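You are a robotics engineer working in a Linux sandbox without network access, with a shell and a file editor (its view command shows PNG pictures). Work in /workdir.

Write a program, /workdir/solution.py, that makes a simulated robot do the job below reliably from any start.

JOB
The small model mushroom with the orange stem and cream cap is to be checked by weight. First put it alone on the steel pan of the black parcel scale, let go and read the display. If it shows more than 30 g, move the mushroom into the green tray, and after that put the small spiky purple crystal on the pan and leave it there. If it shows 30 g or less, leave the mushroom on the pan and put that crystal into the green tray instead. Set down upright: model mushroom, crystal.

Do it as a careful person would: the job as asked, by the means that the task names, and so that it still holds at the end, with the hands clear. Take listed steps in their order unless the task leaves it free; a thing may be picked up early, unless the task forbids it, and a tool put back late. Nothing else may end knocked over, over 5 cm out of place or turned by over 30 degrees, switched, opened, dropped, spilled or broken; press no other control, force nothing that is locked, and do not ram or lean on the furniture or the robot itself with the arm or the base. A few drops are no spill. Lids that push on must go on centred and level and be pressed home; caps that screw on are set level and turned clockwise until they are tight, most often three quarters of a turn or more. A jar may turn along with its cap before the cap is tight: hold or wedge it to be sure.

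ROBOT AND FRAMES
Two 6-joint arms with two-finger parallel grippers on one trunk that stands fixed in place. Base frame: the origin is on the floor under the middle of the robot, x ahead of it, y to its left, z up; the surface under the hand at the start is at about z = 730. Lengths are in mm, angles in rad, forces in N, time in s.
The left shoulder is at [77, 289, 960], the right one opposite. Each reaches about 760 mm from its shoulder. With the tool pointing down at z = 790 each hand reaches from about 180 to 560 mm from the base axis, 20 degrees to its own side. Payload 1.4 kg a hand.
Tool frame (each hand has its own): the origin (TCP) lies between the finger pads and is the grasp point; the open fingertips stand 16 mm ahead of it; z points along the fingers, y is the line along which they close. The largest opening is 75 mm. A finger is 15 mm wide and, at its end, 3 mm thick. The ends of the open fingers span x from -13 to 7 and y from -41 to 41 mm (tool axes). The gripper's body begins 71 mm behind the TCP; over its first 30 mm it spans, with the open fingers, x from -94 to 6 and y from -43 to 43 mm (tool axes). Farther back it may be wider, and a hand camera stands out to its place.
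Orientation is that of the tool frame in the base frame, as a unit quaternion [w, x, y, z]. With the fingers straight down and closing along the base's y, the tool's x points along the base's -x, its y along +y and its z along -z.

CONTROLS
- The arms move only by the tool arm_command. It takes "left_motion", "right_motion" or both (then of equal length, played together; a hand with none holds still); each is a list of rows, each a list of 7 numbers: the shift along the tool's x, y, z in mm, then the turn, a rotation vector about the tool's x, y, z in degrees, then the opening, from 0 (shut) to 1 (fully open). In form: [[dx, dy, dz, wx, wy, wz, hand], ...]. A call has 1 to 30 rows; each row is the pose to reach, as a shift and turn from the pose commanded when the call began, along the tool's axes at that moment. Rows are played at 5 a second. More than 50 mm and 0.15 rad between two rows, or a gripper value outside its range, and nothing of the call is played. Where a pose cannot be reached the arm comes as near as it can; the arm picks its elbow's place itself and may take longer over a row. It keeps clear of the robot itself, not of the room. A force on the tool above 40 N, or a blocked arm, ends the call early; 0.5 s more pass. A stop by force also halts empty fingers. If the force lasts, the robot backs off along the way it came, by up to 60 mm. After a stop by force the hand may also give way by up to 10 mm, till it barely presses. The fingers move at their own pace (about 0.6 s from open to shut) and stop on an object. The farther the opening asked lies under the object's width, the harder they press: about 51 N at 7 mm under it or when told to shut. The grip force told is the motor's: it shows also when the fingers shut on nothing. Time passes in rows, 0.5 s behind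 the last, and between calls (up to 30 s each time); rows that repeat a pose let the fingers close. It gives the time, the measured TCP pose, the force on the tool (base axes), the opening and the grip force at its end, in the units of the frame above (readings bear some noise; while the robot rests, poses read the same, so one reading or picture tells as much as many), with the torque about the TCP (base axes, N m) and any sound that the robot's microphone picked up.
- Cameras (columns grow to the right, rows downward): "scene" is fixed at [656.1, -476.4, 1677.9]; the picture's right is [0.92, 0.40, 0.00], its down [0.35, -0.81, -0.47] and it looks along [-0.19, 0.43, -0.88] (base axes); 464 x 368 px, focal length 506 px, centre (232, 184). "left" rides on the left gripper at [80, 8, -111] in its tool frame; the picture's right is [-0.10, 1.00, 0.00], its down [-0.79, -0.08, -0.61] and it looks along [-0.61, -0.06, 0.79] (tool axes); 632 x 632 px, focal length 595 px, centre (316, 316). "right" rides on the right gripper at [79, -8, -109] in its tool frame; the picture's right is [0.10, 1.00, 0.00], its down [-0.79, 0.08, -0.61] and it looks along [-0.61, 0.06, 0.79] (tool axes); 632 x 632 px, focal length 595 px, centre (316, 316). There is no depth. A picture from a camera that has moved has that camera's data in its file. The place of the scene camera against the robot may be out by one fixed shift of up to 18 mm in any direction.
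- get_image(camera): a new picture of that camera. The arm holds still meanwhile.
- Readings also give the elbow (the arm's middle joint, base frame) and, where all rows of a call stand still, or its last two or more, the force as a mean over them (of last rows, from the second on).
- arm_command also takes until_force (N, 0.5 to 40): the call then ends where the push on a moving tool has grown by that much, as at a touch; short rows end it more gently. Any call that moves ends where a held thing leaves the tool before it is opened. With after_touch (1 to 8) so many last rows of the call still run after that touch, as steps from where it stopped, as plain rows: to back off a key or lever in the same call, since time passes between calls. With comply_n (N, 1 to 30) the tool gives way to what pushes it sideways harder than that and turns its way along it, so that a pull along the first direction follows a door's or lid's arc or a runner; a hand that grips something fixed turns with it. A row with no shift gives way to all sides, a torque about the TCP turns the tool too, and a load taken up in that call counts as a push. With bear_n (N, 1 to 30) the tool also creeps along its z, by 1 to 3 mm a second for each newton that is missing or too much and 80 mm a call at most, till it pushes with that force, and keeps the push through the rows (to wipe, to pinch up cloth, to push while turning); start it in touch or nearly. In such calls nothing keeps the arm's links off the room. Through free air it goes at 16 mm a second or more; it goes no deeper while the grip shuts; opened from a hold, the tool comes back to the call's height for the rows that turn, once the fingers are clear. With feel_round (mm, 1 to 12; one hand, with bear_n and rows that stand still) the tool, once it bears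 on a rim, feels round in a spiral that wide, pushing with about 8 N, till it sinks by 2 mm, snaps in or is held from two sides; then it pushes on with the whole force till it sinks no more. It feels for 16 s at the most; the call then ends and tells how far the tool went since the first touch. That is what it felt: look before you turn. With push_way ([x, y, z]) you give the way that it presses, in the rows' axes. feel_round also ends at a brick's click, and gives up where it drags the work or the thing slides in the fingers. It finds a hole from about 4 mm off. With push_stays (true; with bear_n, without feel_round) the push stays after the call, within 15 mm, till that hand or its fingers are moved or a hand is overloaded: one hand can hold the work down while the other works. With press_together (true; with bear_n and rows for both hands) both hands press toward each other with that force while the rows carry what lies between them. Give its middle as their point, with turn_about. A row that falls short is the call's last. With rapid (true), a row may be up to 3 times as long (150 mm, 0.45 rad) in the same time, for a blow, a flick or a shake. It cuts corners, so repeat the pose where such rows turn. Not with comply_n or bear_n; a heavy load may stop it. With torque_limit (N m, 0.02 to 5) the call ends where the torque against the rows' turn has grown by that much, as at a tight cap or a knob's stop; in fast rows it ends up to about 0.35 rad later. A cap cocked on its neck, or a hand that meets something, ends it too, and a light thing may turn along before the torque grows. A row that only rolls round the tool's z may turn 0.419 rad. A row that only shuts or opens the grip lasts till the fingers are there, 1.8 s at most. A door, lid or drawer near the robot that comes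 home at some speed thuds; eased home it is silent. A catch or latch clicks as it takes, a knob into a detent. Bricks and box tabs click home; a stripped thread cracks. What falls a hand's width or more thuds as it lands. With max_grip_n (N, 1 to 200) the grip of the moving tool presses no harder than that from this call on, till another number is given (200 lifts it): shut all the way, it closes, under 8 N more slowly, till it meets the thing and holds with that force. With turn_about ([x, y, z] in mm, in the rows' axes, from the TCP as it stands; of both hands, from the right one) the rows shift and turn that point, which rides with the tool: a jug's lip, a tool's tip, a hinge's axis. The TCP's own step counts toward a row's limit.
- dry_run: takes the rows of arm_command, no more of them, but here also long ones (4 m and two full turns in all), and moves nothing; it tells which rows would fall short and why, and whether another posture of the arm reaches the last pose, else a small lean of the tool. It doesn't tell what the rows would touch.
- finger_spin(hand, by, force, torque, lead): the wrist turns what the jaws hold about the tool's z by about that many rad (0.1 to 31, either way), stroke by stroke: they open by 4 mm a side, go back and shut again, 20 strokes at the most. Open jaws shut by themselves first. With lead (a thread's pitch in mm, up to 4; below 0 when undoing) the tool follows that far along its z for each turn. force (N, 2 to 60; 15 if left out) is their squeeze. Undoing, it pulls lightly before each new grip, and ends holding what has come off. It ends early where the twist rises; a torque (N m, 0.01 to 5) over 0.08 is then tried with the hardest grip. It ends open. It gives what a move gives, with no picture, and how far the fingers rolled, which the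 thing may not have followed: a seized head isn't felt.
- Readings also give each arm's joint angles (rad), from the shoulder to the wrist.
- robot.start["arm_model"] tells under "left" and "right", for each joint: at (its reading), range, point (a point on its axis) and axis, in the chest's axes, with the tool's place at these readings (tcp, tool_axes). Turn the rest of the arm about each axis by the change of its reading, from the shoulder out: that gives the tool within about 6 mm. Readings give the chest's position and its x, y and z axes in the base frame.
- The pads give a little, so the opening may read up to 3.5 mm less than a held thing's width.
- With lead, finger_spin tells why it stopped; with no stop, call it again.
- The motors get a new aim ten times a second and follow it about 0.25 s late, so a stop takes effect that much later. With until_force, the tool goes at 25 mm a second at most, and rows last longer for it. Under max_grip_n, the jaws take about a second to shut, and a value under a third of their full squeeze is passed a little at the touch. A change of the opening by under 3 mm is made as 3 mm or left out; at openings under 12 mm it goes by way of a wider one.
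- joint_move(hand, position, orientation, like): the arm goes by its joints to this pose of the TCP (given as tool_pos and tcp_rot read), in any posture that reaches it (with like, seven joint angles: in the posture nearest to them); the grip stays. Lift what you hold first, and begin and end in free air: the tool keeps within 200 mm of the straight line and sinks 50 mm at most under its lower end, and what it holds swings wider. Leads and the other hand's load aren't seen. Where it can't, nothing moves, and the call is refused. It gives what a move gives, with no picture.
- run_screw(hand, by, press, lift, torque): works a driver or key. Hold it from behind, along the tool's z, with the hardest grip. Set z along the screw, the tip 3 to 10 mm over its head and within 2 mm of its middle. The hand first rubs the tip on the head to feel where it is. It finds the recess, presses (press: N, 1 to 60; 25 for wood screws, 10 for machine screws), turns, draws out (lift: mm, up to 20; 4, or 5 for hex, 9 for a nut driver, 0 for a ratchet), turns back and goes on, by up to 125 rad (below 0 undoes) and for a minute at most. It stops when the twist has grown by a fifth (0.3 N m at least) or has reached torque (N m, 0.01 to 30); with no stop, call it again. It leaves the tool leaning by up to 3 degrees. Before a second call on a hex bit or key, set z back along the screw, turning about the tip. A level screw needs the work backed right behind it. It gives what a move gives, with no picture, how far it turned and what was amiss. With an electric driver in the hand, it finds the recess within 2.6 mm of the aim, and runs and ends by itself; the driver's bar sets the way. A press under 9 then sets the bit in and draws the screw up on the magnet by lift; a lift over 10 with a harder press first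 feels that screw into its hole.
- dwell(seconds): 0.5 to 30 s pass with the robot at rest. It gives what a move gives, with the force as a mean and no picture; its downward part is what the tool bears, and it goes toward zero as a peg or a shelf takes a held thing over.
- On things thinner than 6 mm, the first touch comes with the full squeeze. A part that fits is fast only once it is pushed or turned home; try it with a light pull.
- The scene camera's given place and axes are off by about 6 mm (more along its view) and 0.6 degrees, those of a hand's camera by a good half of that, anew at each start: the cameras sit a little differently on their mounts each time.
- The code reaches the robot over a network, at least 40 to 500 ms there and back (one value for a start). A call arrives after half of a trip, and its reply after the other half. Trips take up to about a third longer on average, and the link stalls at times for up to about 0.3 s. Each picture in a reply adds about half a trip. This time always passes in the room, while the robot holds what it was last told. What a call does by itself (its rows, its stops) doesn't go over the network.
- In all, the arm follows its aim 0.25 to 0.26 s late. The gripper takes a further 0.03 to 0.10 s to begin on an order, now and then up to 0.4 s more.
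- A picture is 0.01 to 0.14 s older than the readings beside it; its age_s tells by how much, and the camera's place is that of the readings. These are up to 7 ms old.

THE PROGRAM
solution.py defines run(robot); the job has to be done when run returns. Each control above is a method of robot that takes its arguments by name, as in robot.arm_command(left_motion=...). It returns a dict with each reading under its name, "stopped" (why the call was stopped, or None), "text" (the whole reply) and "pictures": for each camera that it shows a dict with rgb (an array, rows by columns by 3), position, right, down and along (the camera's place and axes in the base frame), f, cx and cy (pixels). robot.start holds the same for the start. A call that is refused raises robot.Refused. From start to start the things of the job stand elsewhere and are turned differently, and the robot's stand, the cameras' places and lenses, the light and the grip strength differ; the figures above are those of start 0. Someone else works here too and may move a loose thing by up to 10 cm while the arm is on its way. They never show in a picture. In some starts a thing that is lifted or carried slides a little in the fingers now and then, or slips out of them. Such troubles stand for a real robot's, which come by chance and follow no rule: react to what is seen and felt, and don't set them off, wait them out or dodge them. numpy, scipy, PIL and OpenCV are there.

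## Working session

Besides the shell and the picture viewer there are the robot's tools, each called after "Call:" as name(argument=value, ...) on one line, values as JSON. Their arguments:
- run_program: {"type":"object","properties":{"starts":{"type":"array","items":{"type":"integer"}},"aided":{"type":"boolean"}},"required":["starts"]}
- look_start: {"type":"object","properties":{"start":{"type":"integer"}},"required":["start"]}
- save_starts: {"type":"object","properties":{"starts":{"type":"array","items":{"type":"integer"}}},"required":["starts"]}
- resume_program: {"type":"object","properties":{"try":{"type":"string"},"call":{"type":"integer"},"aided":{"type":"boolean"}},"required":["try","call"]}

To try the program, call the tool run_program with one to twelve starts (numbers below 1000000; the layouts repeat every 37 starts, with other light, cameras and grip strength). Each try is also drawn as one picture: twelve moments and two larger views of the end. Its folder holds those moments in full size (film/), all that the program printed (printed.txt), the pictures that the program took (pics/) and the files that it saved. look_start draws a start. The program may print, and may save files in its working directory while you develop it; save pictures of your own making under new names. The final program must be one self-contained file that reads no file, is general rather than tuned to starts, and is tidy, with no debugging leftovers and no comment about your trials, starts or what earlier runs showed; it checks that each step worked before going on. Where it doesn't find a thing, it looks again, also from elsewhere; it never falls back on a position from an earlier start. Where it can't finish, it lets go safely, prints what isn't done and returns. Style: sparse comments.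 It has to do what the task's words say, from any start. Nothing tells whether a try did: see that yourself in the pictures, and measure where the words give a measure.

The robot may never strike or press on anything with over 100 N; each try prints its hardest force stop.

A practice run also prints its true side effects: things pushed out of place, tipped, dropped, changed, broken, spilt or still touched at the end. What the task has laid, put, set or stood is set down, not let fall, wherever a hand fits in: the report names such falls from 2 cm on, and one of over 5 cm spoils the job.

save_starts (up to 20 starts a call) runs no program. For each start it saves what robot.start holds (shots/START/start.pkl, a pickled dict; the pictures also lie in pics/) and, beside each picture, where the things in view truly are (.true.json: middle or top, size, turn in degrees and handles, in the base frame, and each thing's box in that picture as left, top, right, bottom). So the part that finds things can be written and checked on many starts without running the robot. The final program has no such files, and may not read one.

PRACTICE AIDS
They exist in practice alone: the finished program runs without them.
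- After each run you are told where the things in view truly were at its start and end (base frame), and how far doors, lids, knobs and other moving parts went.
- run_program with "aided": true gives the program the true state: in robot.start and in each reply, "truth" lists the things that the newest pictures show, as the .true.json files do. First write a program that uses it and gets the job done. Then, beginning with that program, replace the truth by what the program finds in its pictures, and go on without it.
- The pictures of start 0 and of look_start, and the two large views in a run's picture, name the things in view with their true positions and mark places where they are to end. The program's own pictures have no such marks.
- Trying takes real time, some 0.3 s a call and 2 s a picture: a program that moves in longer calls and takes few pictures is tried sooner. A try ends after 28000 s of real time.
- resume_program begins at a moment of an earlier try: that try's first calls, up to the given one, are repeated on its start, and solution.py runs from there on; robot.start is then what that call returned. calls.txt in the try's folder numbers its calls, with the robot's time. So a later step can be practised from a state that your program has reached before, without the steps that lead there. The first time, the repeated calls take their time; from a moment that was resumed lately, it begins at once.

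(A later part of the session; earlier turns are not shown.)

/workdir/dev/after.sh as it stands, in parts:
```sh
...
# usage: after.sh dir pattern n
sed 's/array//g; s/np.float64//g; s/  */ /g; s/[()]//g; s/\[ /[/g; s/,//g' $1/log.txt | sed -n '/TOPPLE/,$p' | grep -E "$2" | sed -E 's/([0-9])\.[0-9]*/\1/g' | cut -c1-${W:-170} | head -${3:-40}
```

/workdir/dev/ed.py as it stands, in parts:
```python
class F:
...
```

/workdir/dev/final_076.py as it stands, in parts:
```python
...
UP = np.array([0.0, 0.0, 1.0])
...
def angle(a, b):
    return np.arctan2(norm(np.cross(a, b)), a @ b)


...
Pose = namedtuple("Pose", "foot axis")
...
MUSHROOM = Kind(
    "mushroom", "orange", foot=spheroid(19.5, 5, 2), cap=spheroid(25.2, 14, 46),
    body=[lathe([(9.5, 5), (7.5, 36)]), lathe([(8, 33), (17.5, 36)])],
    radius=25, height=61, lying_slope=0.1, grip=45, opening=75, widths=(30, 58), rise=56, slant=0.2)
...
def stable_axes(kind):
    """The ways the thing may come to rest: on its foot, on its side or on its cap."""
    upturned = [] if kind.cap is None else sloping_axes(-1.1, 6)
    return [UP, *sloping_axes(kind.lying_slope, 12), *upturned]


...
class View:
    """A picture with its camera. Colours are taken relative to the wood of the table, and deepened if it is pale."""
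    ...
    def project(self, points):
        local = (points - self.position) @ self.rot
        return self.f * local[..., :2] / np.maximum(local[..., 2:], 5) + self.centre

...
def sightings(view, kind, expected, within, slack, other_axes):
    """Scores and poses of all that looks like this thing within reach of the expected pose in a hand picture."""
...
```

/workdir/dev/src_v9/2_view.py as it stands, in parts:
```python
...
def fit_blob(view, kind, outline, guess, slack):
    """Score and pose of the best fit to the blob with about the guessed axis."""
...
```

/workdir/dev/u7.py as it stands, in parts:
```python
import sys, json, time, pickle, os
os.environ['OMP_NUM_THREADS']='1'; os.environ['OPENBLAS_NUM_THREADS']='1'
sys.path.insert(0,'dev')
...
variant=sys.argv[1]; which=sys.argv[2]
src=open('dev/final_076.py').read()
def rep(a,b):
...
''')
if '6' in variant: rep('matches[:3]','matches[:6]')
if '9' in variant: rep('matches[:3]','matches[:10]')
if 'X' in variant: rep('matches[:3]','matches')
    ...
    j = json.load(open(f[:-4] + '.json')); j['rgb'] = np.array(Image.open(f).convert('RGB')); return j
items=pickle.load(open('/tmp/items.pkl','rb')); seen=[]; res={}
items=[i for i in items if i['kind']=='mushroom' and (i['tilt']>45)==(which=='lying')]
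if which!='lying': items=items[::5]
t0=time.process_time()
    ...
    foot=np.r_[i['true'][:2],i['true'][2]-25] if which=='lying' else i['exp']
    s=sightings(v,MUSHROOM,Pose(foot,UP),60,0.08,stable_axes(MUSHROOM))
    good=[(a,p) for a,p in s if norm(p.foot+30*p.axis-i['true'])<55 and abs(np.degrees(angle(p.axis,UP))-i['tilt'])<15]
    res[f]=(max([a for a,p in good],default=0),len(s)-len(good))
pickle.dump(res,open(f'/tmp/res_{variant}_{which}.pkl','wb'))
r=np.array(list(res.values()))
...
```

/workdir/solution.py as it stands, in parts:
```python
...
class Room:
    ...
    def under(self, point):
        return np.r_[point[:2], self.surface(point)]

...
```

```bash
cd /workdir && cat > dev/u9.py <<'E'
import sys, json, pickle, os
from PIL import Image
exec(open('dev/final_076.py').read().replace('matches[:3]','matches[:10]'))
np.set_printoptions(precision=2, suppress=True, linewidth=200)
def load(f):
    j = json.load(open(f[:-4] + '.json')); j['rgb'] = np.array(Image.open(f).convert('RGB')); return j
items={i['f']:i for i in pickle.load(open('/tmp/items.pkl','rb'))}
res=pickle.load(open('/tmp/res_X_up.pkl','rb'))
for f,(a,w) in res.items():
    if a>0 and not w: continue
    i=items[f]; v=View(load(f))
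    print(f[5:],'found in run',i['found'],'off',norm((i['exp']-i['true'])[:2]).round(),'px',v.project(i['true']).round(),end=' ')
    if w: print([(round(float(a),2),p.foot.round(),round(np.degrees(angle(p.axis,UP)))) for a,p in sightings(v,MUSHROOM,Pose(i['exp'],UP),60,0.08,stable_axes(MUSHROOM))],i['true'],end='')
    print()
E
python3 dev/u9.py
sed -e "s/i\['kind'\]=='mushroom'/i['kind']=='crystal'/; s/MUSHROOM/CRYSTAL/g; s/items\[::5\]/items[::3]/; s/res_{variant}/resc_{variant}/; s/d<215/d<150/" dev/u7.py > dev/u7c.py
(python3 dev/u7c.py A lying; python3 dev/u7c.py A up) & (python3 dev/u7c.py 9 lying; python3 dev/u7c.py 9 up); wait
```

```text
012_start13/pics/101_left.png found in run True off 14.0 px [313. 224.] [(1.53, array([419.,  87., 747.]), 3), (1.16, array([ 901., -128.,  705.]), 100)] [421.  91. 779.]
022_start54/pics/206_left.png found in run False off 3.0 px [285.  69.] 
048_start28/pics/056_right.png found in run True off 15.0 px [1046.   -1.] 
048_start28/pics/110_right.png found in run True off 19.0 px [41196. 14231.] 
049_start21/pics/106_left.png found in run False off 13.0 px [316. 243.] 
050_start28/pics/070_left.png found in run True off 21.0 px [-74. 292.] 
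051_start28/pics/089_right.png found in run True off 18.0 px [2997. 1494.] 
053_start427/pics/090_right.png found in run True off 16.0 px [749. 384.] 
054_start11/pics/046_right.png found in run False off 68.0 px [484.  94.] 
060_start473/pics/043_right.png found in run True off 4.0 px [308. 255.] [(1.7, array([ 574., -102.,  735.]), 3), (1.15, array([911., -66., 756.]), 99)] [ 578. -105.  761.]
061_start414/pics/075_left.png found in run True off 23.0 px [-325.   82.] 
061_start414/pics/199_left.png found in run True off 12.0 px [-15483.  11314.] 
061_start414/pics/238_right.png found in run True off 10.0 px [-130.  194.] 
062_start414/pics/253_right.png found in run True off 6.0 px [ 746. -200.] 
063_start414/pics/229_left.png found in run True off 6.0 px [106. 360.] 
064_start414/pics/064_right.png found in run True off 16.0 px [939. -79.] 
064_start414/pics/131_left.png found in run True off 7.0 px [-14885.  12914.] 
065_start28/pics/095_right.png found in run True off 21.0 px [401. 315.] 
071_start492/pics/171_left.png found in run False off 8.0 px [419.  48.] [(1.68, array([376., 114., 813.]), 146)] [413. 140. 779.]
071_start492/pics/223_left.png found in run True off 11.0 px [ 2079. -1862.] 
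075_start492/pics/144_right.png found in run True off 6.0 px [938.  -0.] 
A lying 51 found 43 mean 1.387 wrong 6.0 cpu 0.34
A up 150 found 138 mean 1.55 wrong 2.0 cpu 0.12
9 lying 51 found 43 mean 1.392 wrong 8.0 cpu 0.74
9 up 150 found 138 mean 1.55 wrong 2.0 cpu 0.14
```

```bash
cd /workdir && cat > dev/u10.py <<'E'
import sys, json, pickle, os, glob
os.environ['OMP_NUM_THREADS']='1'; os.environ['OPENBLAS_NUM_THREADS']='1'
from PIL import Image
exec(open('dev/final_076.py').read().replace('matches[:3]','matches[:%s]'%sys.argv[1]))
cv2.setNumThreads(1)
def load(f):
    j = json.load(open(f[:-4] + '.json')); j['rgb'] = np.array(Image.open(f).convert('RGB')); return j
items=[i for i in pickle.load(open('/tmp/items.pkl','rb')) if i['kind']=='mushroom' and not i['found'] and any(k in i['f'] for k in ('074_','073_start17','072_start8'))]
seen=[];out=[];n=0
for i in items:
    f=i['f']; v=View(load(f))
    if any(norm(v.position-p)<45 for p in seen): continue
    seen.append(v.position); n+=1
    for a,p in sightings(v,MUSHROOM,Pose(np.array([800,-60,730.]),UP),110,0.08,stable_axes(MUSHROOM)):
        if norm(p.foot-i['true'])>100: out.append((f[5:],round(float(a),2),p.foot.round().tolist(),round(np.degrees(angle(p.axis,UP)))))
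print(sys.argv[1],n,*out,sep='\n')
E
python3 dev/u10.py 3 & python3 dev/u10.py 10; wait; python3 -c "
import pickle,numpy as np
r=np.array(list(pickle.load(open('/tmp/res_9_lying.pkl','rb')).values()));print(np.sort(r[r[:,0]>0,0]).round(2))"
```

```text
3
28
('072_start8/pics/061_left.png', 1.23, [1163.0, -236.0, 463.0], 126)
('074_start17/pics/120_right.png', 1.13, [1212.0, 23.0, 593.0], 150)
10
28
('072_start8/pics/061_left.png', 1.26, [1181.0, -244.0, 454.0], 127)
('074_start17/pics/120_right.png', 1.13, [1212.0, 23.0, 593.0], 150)
[1.12 1.17 1.18 1.21 1.22 1.22 1.23 1.23 1.24 1.25 1.25 1.25 1.25 1.26
 1.26 1.27 1.27 1.27 1.28 1.28 1.29 1.29 1.29 1.29 1.3  1.3  1.3  1.31
 1.31 1.31 1.32 1.32 1.32 1.32 1.32 1.32 1.33 1.33 1.33 1.34 1.34 1.34
 1.34 1.34 1.34 1.34 1.34 1.35 1.35 1.35 1.35 1.36 1.37 1.37 1.37 1.37
 1.37 1.38 1.38 1.38 1.38 1.38 1.39 1.4  1.4  1.41 1.41 1.41 1.42 1.42
 1.42 1.43 1.43 1.44 1.44 1.45 1.45 1.46 1.46 1.46 1.47 1.47 1.49 1.49
 1.5  1.52 1.53 1.53 1.58]
```

```bash
cd /workdir && cp -r src dev/src_v10 && cat > dev/e51.py <<'E'
from ed import F
with F('src/2_view.py') as f:
    f.r('''            others = (fit_blob(view, kind, outline, pose, 0.25) for _, pose in matches[:3])
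''','''            others = (fit_blob(view, kind, outline, pose, 0.25) for _, pose in matches[:3 if kind.cap is None else 10])
''')
with F('src/4_job.py') as f:
    f.r('''        points = [p for p in points if min(norm((p - arm.chain.base)[:2]) for arm in self.arms) < 740]
''','')
    f.r('''        return [Pose(room.under(p), UP) for p in points]
''','''        return [Pose(room.under(p), UP) for p in self.in_reach(points)]
''')
    f.r('''    # Finding things

''','''    def in_reach(self, points):
        return [p for p in points if min(norm((p - arm.chain.base)[:2]) for arm in self.arms) < 740]

    # Finding things

''')
    f.r('np.reshape(upright + patches, (-1, 3))','np.reshape(upright + self.in_reach(patches), (-1, 3))')
E
PYTHONPATH=dev python3 dev/e51.py && python3 dev/build.py && python3 dev/names.py; cat dev/which.py; cat dev/build.py; python3 dev/build.py dbg which topple; tail -25 solution.py | head -8
```

```text
USED ONCE run
long lines 0
WHICH = [(MUSHROOM, PAN), (MUSHROOM, TRAY_FLOOR)]
import glob,sys
s=''.join(open(f).read() for f in sorted(glob.glob('/workdir/src/*.py'))).replace('@GLYPHS@',open('/workdir/dev/glyphs.txt').read()).rstrip()+'\n'
open('/workdir/dev/main.py','w').write(s)
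for a in sys.argv[1:]:
    if a!='final': s+='\n\n'+open(f'/workdir/dev/{a}.py').read()
if sys.argv[1:]: open('/workdir/solution.py','w').write(s)
    log('cpu', time.process_time() - t0); _F.close()


WHICH = [(MUSHROOM, PAN), (MUSHROOM, TRAY_FLOOR)]


# practice set-up: lay the load on its side once, somewhere on its way
_place = Job.place
```

Call:
run_program(starts=[17,2,12,24], aided=true)

```text
start 17: the program ran to its end; ended at 372 s after 169 calls; force stops 0; side effects: none; picture: runs/077_start17/film.png
truly, at the start (base frame, mm): model mushroom middle [560.0, -248.0, 761.0], turned -65.0 degrees; parcel scale pan top [468.0, 40.0, 748.0], turned -90.0 degrees; finished parts tray middle [690.0, 26.0, 740.0], turned -73.0 degrees; model crystal middle [538.0, -127.0, 751.0], turned 9.0 degrees; ring diorama middle [450.0, -415.0, 829.0], turned -142.0 degrees; parcel scale tare button middle [364.0, -15.0, 749.0], slid to -0.0 (shut 0.0, open 2.0); model cat middle [369.0, -318.0, 750.0], turned -126.0 degrees; parcel scale middle [450.0, 40.0, 739.0], turned -90.0 degrees; model turtle middle [386.0, -258.0, 738.0], turned -121.0 degrees; model penguin middle [385.0, -200.0, 747.0], turned -144.0 degrees; model frog middle [450.0, -210.0, 745.0], turned -142.0 degrees
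truly, at the end (base frame, mm): model mushroom middle [680.0, 50.0, 765.0], turned -72.0 degrees; parcel scale pan top [468.0, 40.0, 748.0], turned -90.0 degrees; finished parts tray middle [690.0, 26.0, 740.0], turned -73.0 degrees; model crystal middle [458.0, 35.0, 769.0], turned 31.0 degrees; ring diorama middle [450.0, -415.0, 829.0], turned -142.0 degrees; model cat middle [369.0, -318.0, 750.0], turned -126.0 degrees; model turtle middle [386.0, -258.0, 738.0], turned -121.0 degrees; model penguin middle [385.0, -200.0, 747.0], turned -144.0 degrees; model frog middle [450.0, -210.0, 745.0], turned -142.0 degrees
truly, parts that move: parcel scale tare button slides from 0 (shut) to 2 (open) mm: -0 at the start, -0 to -0 on the way, -0 at the end; first jointed lizard sixth link turns from -30 (shut) to 30 (open) degrees: -14 at the start, -14 to -14 on the way, -14 at the end; first jointed lizard fifth link turns from -30 (shut) to 30 (open) degrees: -22 at the start, -22 to -22 on the way, -22 at the end; first jointed lizard fourth link turns from -30 (shut) to 30 (open) degrees: -16 at the start, -16 to -16 on the way, -16 at the end; second jointed lizard sixth link turns from -30 (shut) to 30 (open) degrees: -14 at the start, -14 to -14 on the way, -14 at the end; first jointed lizard third link turns from -30 (shut) to 30 (open) degrees: 8 at the start, 8 to 8 on the way, 8 at the end; first jointed lizard second link turns from -30 (shut) to 30 (open) degrees: 18 at the start, 18 to 18 on the way, 18 at the end; second jointed lizard fifth link turns from -30 (shut) to 30 (open) degrees: -22 at the start, -22 to -22 on the way, -22 at the end
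The display shows 55 g.
Trying again: laid on its side.
Trying again: the mushroom is not where it was set down.
Done.

start 2: the program ran to its end; ended at 275 s after 164 calls; force stops 0; side effects: none; picture: runs/077_start2/film.png
truly, at the start (base frame, mm): model mushroom middle [527.0, -200.0, 761.0], turned 128.0 degrees; parcel scale pan top [468.0, 90.0, 748.0], turned -90.0 degrees; finished parts tray middle [666.0, 160.0, 740.0], turned 46.0 degrees; model crystal middle [501.0, -38.0, 751.0], turned -23.0 degrees; parcel scale tare button middle [364.0, 35.0, 749.0], slid to -0.0 (shut 0.0, open 2.0); ring diorama middle [450.0, -365.0, 829.0], turned -142.0 degrees; parcel scale middle [450.0, 90.0, 739.0], turned -90.0 degrees; model cat middle [370.0, -268.0, 750.0], turned -126.0 degrees; model penguin middle [385.0, -150.0, 747.0], turned -144.0 degrees; model turtle middle [386.0, -208.0, 738.0], turned -121.0 degrees; model frog middle [450.0, -160.0, 745.0], turned -142.0 degrees; first jointed lizard sixth link middle [610.0, -248.0, 735.0], turned to -14.0 degrees (shut -30.0, open 30.0); second jointed lizard sixth link middle [645.0, -280.0, 735.0], turned to -14.0 degrees (shut -30.0, open 30.0)
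truly, at the end (base frame, mm): model mushroom middle [669.0, 156.0, 765.0], turned -46.0 degrees; parcel scale pan top [468.0, 90.0, 748.0], turned -90.0 degrees; finished parts tray middle [666.0, 160.0, 740.0], turned 46.0 degrees; model crystal middle [469.0, 90.0, 769.0], turned -9.0 degrees; ring diorama middle [450.0, -365.0, 829.0], turned -142.0 degrees; model cat middle [370.0, -268.0, 750.0], turned -126.0 degrees; model turtle middle [386.0, -208.0, 738.0], turned -121.0 degrees
truly, parts that move: parcel scale tare button slides from 0 (shut) to 2 (open) mm: -0 at the start, -0 to -0 on the way, -0 at the end; first jointed lizard sixth link turns from -30 (shut) to 30 (open) degrees: -14 at the start, -14 to -14 on the way, -14 at the end; second jointed lizard sixth link turns from -30 (shut) to 30 (open) degrees: -14 at the start, -14 to -14 on the way, -14 at the end; first jointed lizard fifth link turns from -30 (shut) to 30 (open) degrees: -22 at the start, -22 to -22 on the way, -22 at the end; first jointed lizard fourth link turns from -30 (shut) to 30 (open) degrees: -16 at the start, -16 to -16 on the way, -16 at the end; first jointed lizard third link turns from -30 (shut) to 30 (open) degrees: 8 at the start, 8 to 8 on the way, 8 at the end; first jointed lizard second link turns from -30 (shut) to 30 (open) degrees: 18 at the start, 18 to 18 on the way, 18 at the end; second jointed lizard fifth link turns from -30 (shut) to 30 (open) degrees: -22 at the start, -22 to -22 on the way, -22 at the end
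Trying again: laid on its side.
Trying again: the mushroom is not where it was set down.
The display shows 55 g.
Trying again: the mushroom is not where it was.
Done.

start 12: the program ran to its end; ended at 263 s after 156 calls; force stops 0; side effects: none; picture: runs/077_start12/film.png
truly, at the start (base frame, mm): model mushroom middle [453.0, -237.0, 761.0], turned -15.0 degrees; parcel scale pan top [418.0, 90.0, 748.0], turned -90.0 degrees; finished parts tray middle [647.0, 122.0, 740.0], turned -166.0 degrees; model crystal middle [428.0, -61.0, 751.0], turned -142.0 degrees; ring diorama middle [400.0, -365.0, 829.0], turned -142.0 degrees; parcel scale middle [400.0, 90.0, 739.0], turned -90.0 degrees; parcel scale tare button middle [314.0, 35.0, 749.0], slid to -0.0 (shut 0.0, open 2.0); model cat middle [320.0, -268.0, 750.0], turned -126.0 degrees; model turtle middle [336.0, -208.0, 738.0], turned -121.0 degrees; model penguin middle [335.0, -150.0, 747.0], turned -144.0 degrees; model frog middle [400.0, -160.0, 745.0], turned -142.0 degrees; first jointed lizard sixth link middle [560.0, -248.0, 735.0], turned to -14.0 degrees (shut -30.0, open 30.0); second jointed lizard sixth link middle [595.0, -280.0, 735.0], turned to -14.0 degrees (shut -30.0, open 30.0); second jointed lizard fifth link middle [622.0, -279.0, 735.0], turned to -22.0 degrees (shut -30.0, open 30.0); first jointed lizard fifth link middle [588.0, -236.0, 736.0], turned to -22.0 degrees (shut -30.0, open 30.0); ring diorama middle [720.0, -380.0, 829.0], turned -145.0 degrees
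truly, at the end (base frame, mm): model mushroom middle [649.0, 121.0, 765.0], turned 31.0 degrees; parcel scale pan top [418.0, 90.0, 748.0], turned -90.0 degrees; finished parts tray middle [647.0, 122.0, 740.0], turned -165.0 degrees; model crystal middle [431.0, 84.0, 769.0], turned -125.0 degrees; ring diorama middle [400.0, -365.0, 829.0], turned -142.0 degrees; model cat middle [320.0, -268.0, 750.0], turned -126.0 degrees; model turtle middle [336.0, -208.0, 738.0], turned -121.0 degrees; model penguin middle [335.0, -150.0, 747.0], turned -144.0 degrees; model frog middle [400.0, -160.0, 745.0], turned -142.0 degrees
truly, parts that move: parcel scale tare button slides from 0 (shut) to 2 (open) mm: -0 at the start, -0 to -0 on the way, -0 at the end; first jointed lizard sixth link turns from -30 (shut) to 30 (open) degrees: -14 at the start, -14 to -14 on the way, -14 at the end; second jointed lizard sixth link turns from -30 (shut) to 30 (open) degrees: -14 at the start, -14 to -14 on the way, -14 at the end; second jointed lizard fifth link turns from -30 (shut) to 30 (open) degrees: -22 at the start, -22 to -22 on the way, -22 at the end; first jointed lizard fifth link turns from -30 (shut) to 30 (open) degrees: -22 at the start, -22 to -22 on the way, -22 at the end; first jointed lizard fourth link turns from -30 (shut) to 30 (open) degrees: -16 at the start, -16 to -16 on the way, -16 at the end; first jointed lizard third link turns from -30 (shut) to 30 (open) degrees: 8 at the start, 8 to 8 on the way, 8 at the end; first jointed lizard second link turns from -30 (shut) to 30 (open) degrees: 18 at the start, 18 to 18 on the way, 18 at the end
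Trying again: laid on its side.
The display shows 55 g.
Done.

start 24: the program ran to its end; ended at 327 s after 170 calls; force stops 0; side effects: none; picture: runs/077_start24/film.png
truly, at the start (base frame, mm): model mushroom middle [524.0, -195.0, 761.0], turned 145.0 degrees; parcel scale pan top [418.0, 90.0, 748.0], turned -90.0 degrees; finished parts tray middle [629.0, 124.0, 740.0], turned 131.0 degrees; model crystal middle [419.0, -52.0, 751.0], turned -38.0 degrees; ring diorama middle [400.0, -365.0, 829.0], turned -142.0 degrees; parcel scale tare button middle [314.0, 35.0, 749.0], slid to -0.0 (shut 0.0, open 2.0); parcel scale middle [400.0, 90.0, 739.0], turned -90.0 degrees; model cat middle [319.0, -268.0, 750.0], turned -126.0 degrees; model turtle middle [336.0, -208.0, 738.0], turned -121.0 degrees; model penguin middle [335.0, -150.0, 747.0], turned -144.0 degrees; model frog middle [400.0, -160.0, 745.0], turned -142.0 degrees
truly, at the end (base frame, mm): model mushroom middle [628.0, 121.0, 765.0], turned -180.0 degrees; parcel scale pan top [418.0, 90.0, 748.0], turned -90.0 degrees; finished parts tray middle [629.0, 124.0, 740.0], turned 131.0 degrees; model crystal middle [414.0, 93.0, 769.0], turned -22.0 degrees; ring diorama middle [400.0, -365.0, 829.0], turned -142.0 degrees; model cat middle [319.0, -268.0, 750.0], turned -126.0 degrees; model turtle middle [336.0, -208.0, 738.0], turned -121.0 degrees
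truly, parts that move: parcel scale tare button slides from 0 (shut) to 2 (open) mm: -0 at the start, -0 to -0 on the way, -0 at the end; first jointed lizard sixth link turns from -30 (shut) to 30 (open) degrees: -14 at the start, -14 to -14 on the way, -14 at the end; first jointed lizard fifth link turns from -30 (shut) to 30 (open) degrees: -22 at the start, -22 to -22 on the way, -22 at the end; first jointed lizard fourth link turns from -30 (shut) to 30 (open) degrees: -16 at the start, -16 to -16 on the way, -16 at the end; second jointed lizard sixth link turns from -30 (shut) to 30 (open) degrees: -14 at the start, -14 to -14 on the way, -14 at the end; first jointed lizard third link turns from -30 (shut) to 30 (open) degrees: 8 at the start, 8 to 8 on the way, 8 at the end; first jointed lizard second link turns from -30 (shut) to 30 (open) degrees: 18 at the start, 18 to 18 on the way, 18 at the end; second jointed lizard fifth link turns from -30 (shut) to 30 (open) degrees: -22 at the start, -22 to -22 on the way, -22 at the end
The display shows 55 g.
Trying again: laid on its side.
Trying again: the mushroom is not where it was set down.
Done.
```

```bash
cd /workdir && for s in 17 2 12 24; do echo == $s; grep -E "TOPPLE|measure mush|TROUBLE|MOVED|place ok|cpu|SOUND" runs/077_start$s/log.txt | sed -n '/TOPPLE/,$p' | sed 's/array//g' | cut -c1-170 | head -16; done
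```

```text
== 17
173.0 #71 TOPPLE mushroom [556.5  57.8 748. ] 239.58224439835752 [545.8  32.9 793.8 -55.3  49.8  31.4]
202.6 #81 measure mushroom (([613.9,  -2.2, 751. ]), ([-28. , -49.6])) exp [605.8  -8.9 730. ] true ([595.0, -37.0, 752.0], 84, 157.0)
211.4 #83 measure mushroom (([615.8,  -6.4, 751. ]), ([-29. , -49.1])) exp [613.9  -2.2 750.5] true ([595.0, -37.0, 752.0], 84, 157.0)
244.4 #101 place ok
244.4 #102 measure mushroom None exp [371.5 255.2 755.9] true ([366.0, 219.0, 752.0], 84, -168.0)
255.5 #106 measure mushroom (([361.2, 253.7, 752.5]), ([  1.2, -57. ])) exp [360.9 244.3 730. ] true ([366.0, 219.0, 752.0], 84, -168.0)
264.6 #108 measure mushroom (([363.8, 254.6, 750.7]), ([  5. , -56.8])) exp [361.2 253.7 750.5] true ([366.0, 219.0, 752.0], 84, -168.0)
267.2 #110 measure mushroom (([364. , 255.1, 750.8]), ([  5.1, -56.8])) exp [363.8 254.6 750.7] true ([366.0, 219.0, 752.0], 84, -168.0)
309.7 #132 place ok
309.7 #133 measure mushroom (([678.3,  67.1, 737. ]), ([0., 0.])) exp [672.4  70.2 739.4] true ([680.0, 50.0, 765.0], 0, -72.0)
363.9 #165 place ok
369.7 #169 cpu 78.244321158
== 2
 65.3 #35 TOPPLE mushroom [ 509.5 -121.3  730. ] 146.2339040152902 [ 485.5 -106.3  775.1   19.1  -44.4   58.9]
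 72.6 #38 MOVED model frog [450.0, -160.0, 745.0] [449.0, -166.0, 745.0]
 90.9 #46 measure mushroom (([ 486.1, -147.6,  750.8]), ([-47.2,  32. ])) exp [ 480.  -132.6  730. ] true ([461.0, -138.0, 752.0], 84, 60.0)
105.9 #48 measure mushroom (([ 490.4, -146.7,  752.2]), ([-48.8,  29.5])) exp [ 486.1 -147.6  750.5] true ([461.0, -138.0, 752.0], 84, 60.0)
110.0 #51 MOVED model frog [449.0, -166.0, 745.0] [454.0, -164.0, 745.0]
115.7 #56 MOVED model frog [454.0, -164.0, 745.0] [468.0, -168.0, 745.0]
117.0 #57 MOVED model frog [468.0, -168.0, 745.0] [467.0, -169.0, 745.0]
147.6 #78 place ok
147.6 #79 measure mushroom None exp [468.9  96.2 751.6] true ([468.0, 87.0, 779.0], 0, -13.0)
159.5 #83 measure mushroom (([470.7,  93.8, 750.5]), ([0., 0.])) exp [468.4  96.3 748. ] true ([468.0, 87.0, 779.0], 0, -13.0)
177.9 #92 measure mushroom (([396.6,  68.1, 749.6]), ([0., 0.])) exp [470.7  93.8 748. ] true ([396.0, 60.0, 779.0], 0, -6.0)
177.9 #92 pick TROUBLE the mushroom is not where it was
195.0 #97 measure mushroom (([397. ,  68.2, 749.5]), ([0., 0.])) exp [396.6  67.1 748. ] true ([396.0, 60.0, 779.0], 0, -6.0)
200.2 #99 measure mushroom (([397. ,  66.5, 749.8]), ([0., 0.])) exp [397.   68.2 748. ] true ([396.0, 60.0, 779.0], 0, -6.0)
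205.1 #101 measure mushroom (([398.4,  68.7, 749.3]), ([0., 0.])) exp [397.   66.5 749.8] true ([396.0, 60.0, 779.0], 0, -6.0)
206.8 #103 measure mushroom (([395.5,  67.4, 750.7]), ([0., 0.])) exp [398.4  68.7 749.3] true ([396.0, 60.0, 779.0], 0, -6.0)
== 12
 72.0 #46 TOPPLE mushroom [422.   46.7 748. ] 168.97552968397065 [ 399.2   52.   794.9 -132.2   47.3   23.7]
102.6 #57 measure mushroom (([401.5,  26.6, 768.5]), ([-54.9, -15.3])) exp [395.7  27.6 748. ] true ([373.0, 24.0, 771.0], 84, -79.0)
113.7 #59 measure mushroom (([403.2,  27.9, 769.7]), ([-55.5, -12.8])) exp [401.5  26.6 768.5] true ([373.0, 24.0, 771.0], 84, -79.0)
149.5 #81 place ok
149.5 #82 measure mushroom (([416.9,  89.8, 747.5]), ([0., 0.])) exp [415.6  89.3 747.2] true ([418.0, 92.0, 779.0], 0, 30.0)
167.4 #91 measure mushroom (([418.3,  88.8, 749.2]), ([0., 0.])) exp [416.9  89.8 748. ] true ([418.0, 92.0, 779.0], 0, 30.0)
175.1 #93 measure mushroom (([418.2,  89. , 748.7]), ([0., 0.])) exp [418.3  88.8 749.2] true ([418.0, 92.0, 779.0], 0, 30.0)
183.3 #95 measure mushroom (([418.5,  88.9, 748.8]), ([0., 0.])) exp [418.2  89.  748.7] true ([418.0, 92.0, 779.0], 0, 30.0)
216.2 #116 place ok
216.2 #117 measure mushroom (([645.7, 118.3, 734.4]), ([0., 0.])) exp [641.5 119.8 736.3] true ([649.0, 121.0, 765.0], 0, 31.0)
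257.6 #152 place ok
262.0 #156 cpu 56.759949158
== 24
156.3 #79 TOPPLE mushroom [457.2  99.6 748. ] 234.19986091481158 [ 436.9   73.8  799.  -102.5   23.6  -18.3]
185.5 #89 measure mushroom (([463.1,  87.1, 768.3]), ([-32.4, -46.9])) exp [460.8  83.2 748. ] true ([438.0, 57.0, 771.0], 85, 141.0)
198.8 #91 measure mushroom (([467.2,  86.9, 769.9]), ([-33.8, -45.9])) exp [463.1  87.1 768.5] true ([438.0, 57.0, 771.0], 85, 141.0)
260.4 #129 place ok
260.4 #130 measure mushroom None exp [635.4 128.6 736. ] true ([628.0, 121.0, 765.0], 0, -180.0)
272.5 #134 measure mushroom (([637.1, 127.7, 734.9]), ([0., 0.])) exp [643.3 128.8 734. ] true ([628.0, 121.0, 765.0], 0, -180.0)
320.4 #166 place ok
325.3 #170 cpu 56.864498426
```

```bash
cd /workdir && python3 dev/build.py final && cp solution.py dev/final_078.py && python3 -m py_compile solution.py && grep -n -E "open\(|pickle|log\(|truth|_S\[" solution.py; head -20 solution.py; grep -n "#" solution.py | cut -c1-150
```

```text
298:        log = np.log(self.smooth + 10)
408:            found.append((0.7 * abs(np.log(cv2.contourArea(cv2.convexHull(outline)) / 620)), outline))
"""Weighs the model mushroom on the parcel scale, then sorts it and the crystal by the reading.

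Places are kept in the scene camera's frame (mm), and each arm is registered to it on the scale.
A tool state is [x, y, z, heading, bank, tilt]; a positive tilt points the fingers forward.
"""

from collections import namedtuple
from contextlib import suppress
from dataclasses import dataclass
from itertools import product

import cv2
import numpy as np
from numpy.linalg import norm
from scipy import ndimage
from scipy.optimize import least_squares, minimize
from scipy.sparse.csgraph import dijkstra
from scipy.spatial.transform import Rotation

UP = np.array([0.0, 0.0, 1.0])
51:# ---------------------------------------------------------------- geometry
230:        # Held askew, the lower finger needs more room, for the side shoot.
242:# ---------------------------------------------------------------- pictures
352:# ---------------------------------------------------------------- finding things from above
459:# ---------------------------------------------------------------- measuring with a hand camera
654:# ---------------------------------------------------------------- the display
657:.:++#+:.. ..:++:... .:++++:.. .:+##+:.. ...:+++.. :++###+:. .:+##+:.. +######+: .:+##+:.. .:+##+:..
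658::#####+:. :+###:... :#####+:. :##+###:. ...:##+.. :##++++:. :+#####:. +++++##+: :##++##:. :##+##+:.
659::#+:.+#:: :#++#:... +#+::+#+: +#:..+#+: ..:+##+.. :#+...... :#+:.:+:: .....+#:. +#+..+#+: +#:..+#+:
660:+#:..+#+: .::+#:... ::...+#+: .....+#+: ..+#+#+.. :#+:..... +#:...... ....+#+.. +#+..+#+: +#:..+#+:
661:+#:..+#+: ..:+#:... ....:+#:: ...:+#+:. .:++:++.. :#####+.. +#++++:.. ...:#+:.. :++++#+:. +#:..+#+:
662:+#:..:#+: ..:+#:... ...:+#+.. ..:##+:.. :++::++.. :##++##+: +###+##:. ...+#+... .+####+.. +#+::+##:
663:+#:..:#+: ..:+#:... ..:+#+:.. ..::+##:. ++:.:++.. .:...+##: +#+:.+#+: ..:+#:... :#+::+#+: :+#####+:
664:+#:..:#+: ..:+#:... .:+#+.... .....:#+: +#+++##+: .....:##+ +#:..:#+: ..+#+.... +#:..:#+: ..:::+#+:
665::#+..+#+: ...+#:... :##:..... ++:..:#+: ++######+ :+:..:##: +#+..:#+: ..+#:.... +#:..:##: .:...+#+:
666::##++##:. .::+#+::. +#++::::. +#++:+#+: ....:+#:. :#+++##+: :##+:+#+: .:+#:.... :#+::+#+: :#+++##:.
667:.:+###+.. :######+: +######+: :+####+:. ....:++.. .+####+.. .:####+:. .:++:.... .+####+:. .+####+..
672:    cv2.resize(np.float32([[".:+#".index(c) for c in row] for row in rows]), (44, 64), interpolation=cv2.INTER_CUBIC)
715:# ---------------------------------------------------------------- the room
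824:# ---------------------------------------------------------------- the arms
880:    # Errors of the readings: an offset of each joint and a shift of the whole arm.
885:    # The hand as spheres in the tool's frame: x, y, z, radius.
938:    # Moving
993:        # The farther the arm reaches, the softer it is and the more it trails its aim in free air.
1009:            # A thing that settles between the fingers can end the call early.
1018:        # A pressed wrist gives way outward, so each step draws in a little.
1030:    # Planning
1137:    # Seeing
1191:# ---------------------------------------------------------------- choosing grips
1205:        # A thing that rests on its cap needs the fingertips down by the surface.
1279:# ---------------------------------------------------------------- the job
1319:    # Finding things
1463:    # Handling things
1555:            # The thing is known to stand level on the surface, which shows the hand's remaining error.
1584:        # The wrist gives way outward at the touch, so the aim lies a little short.
```

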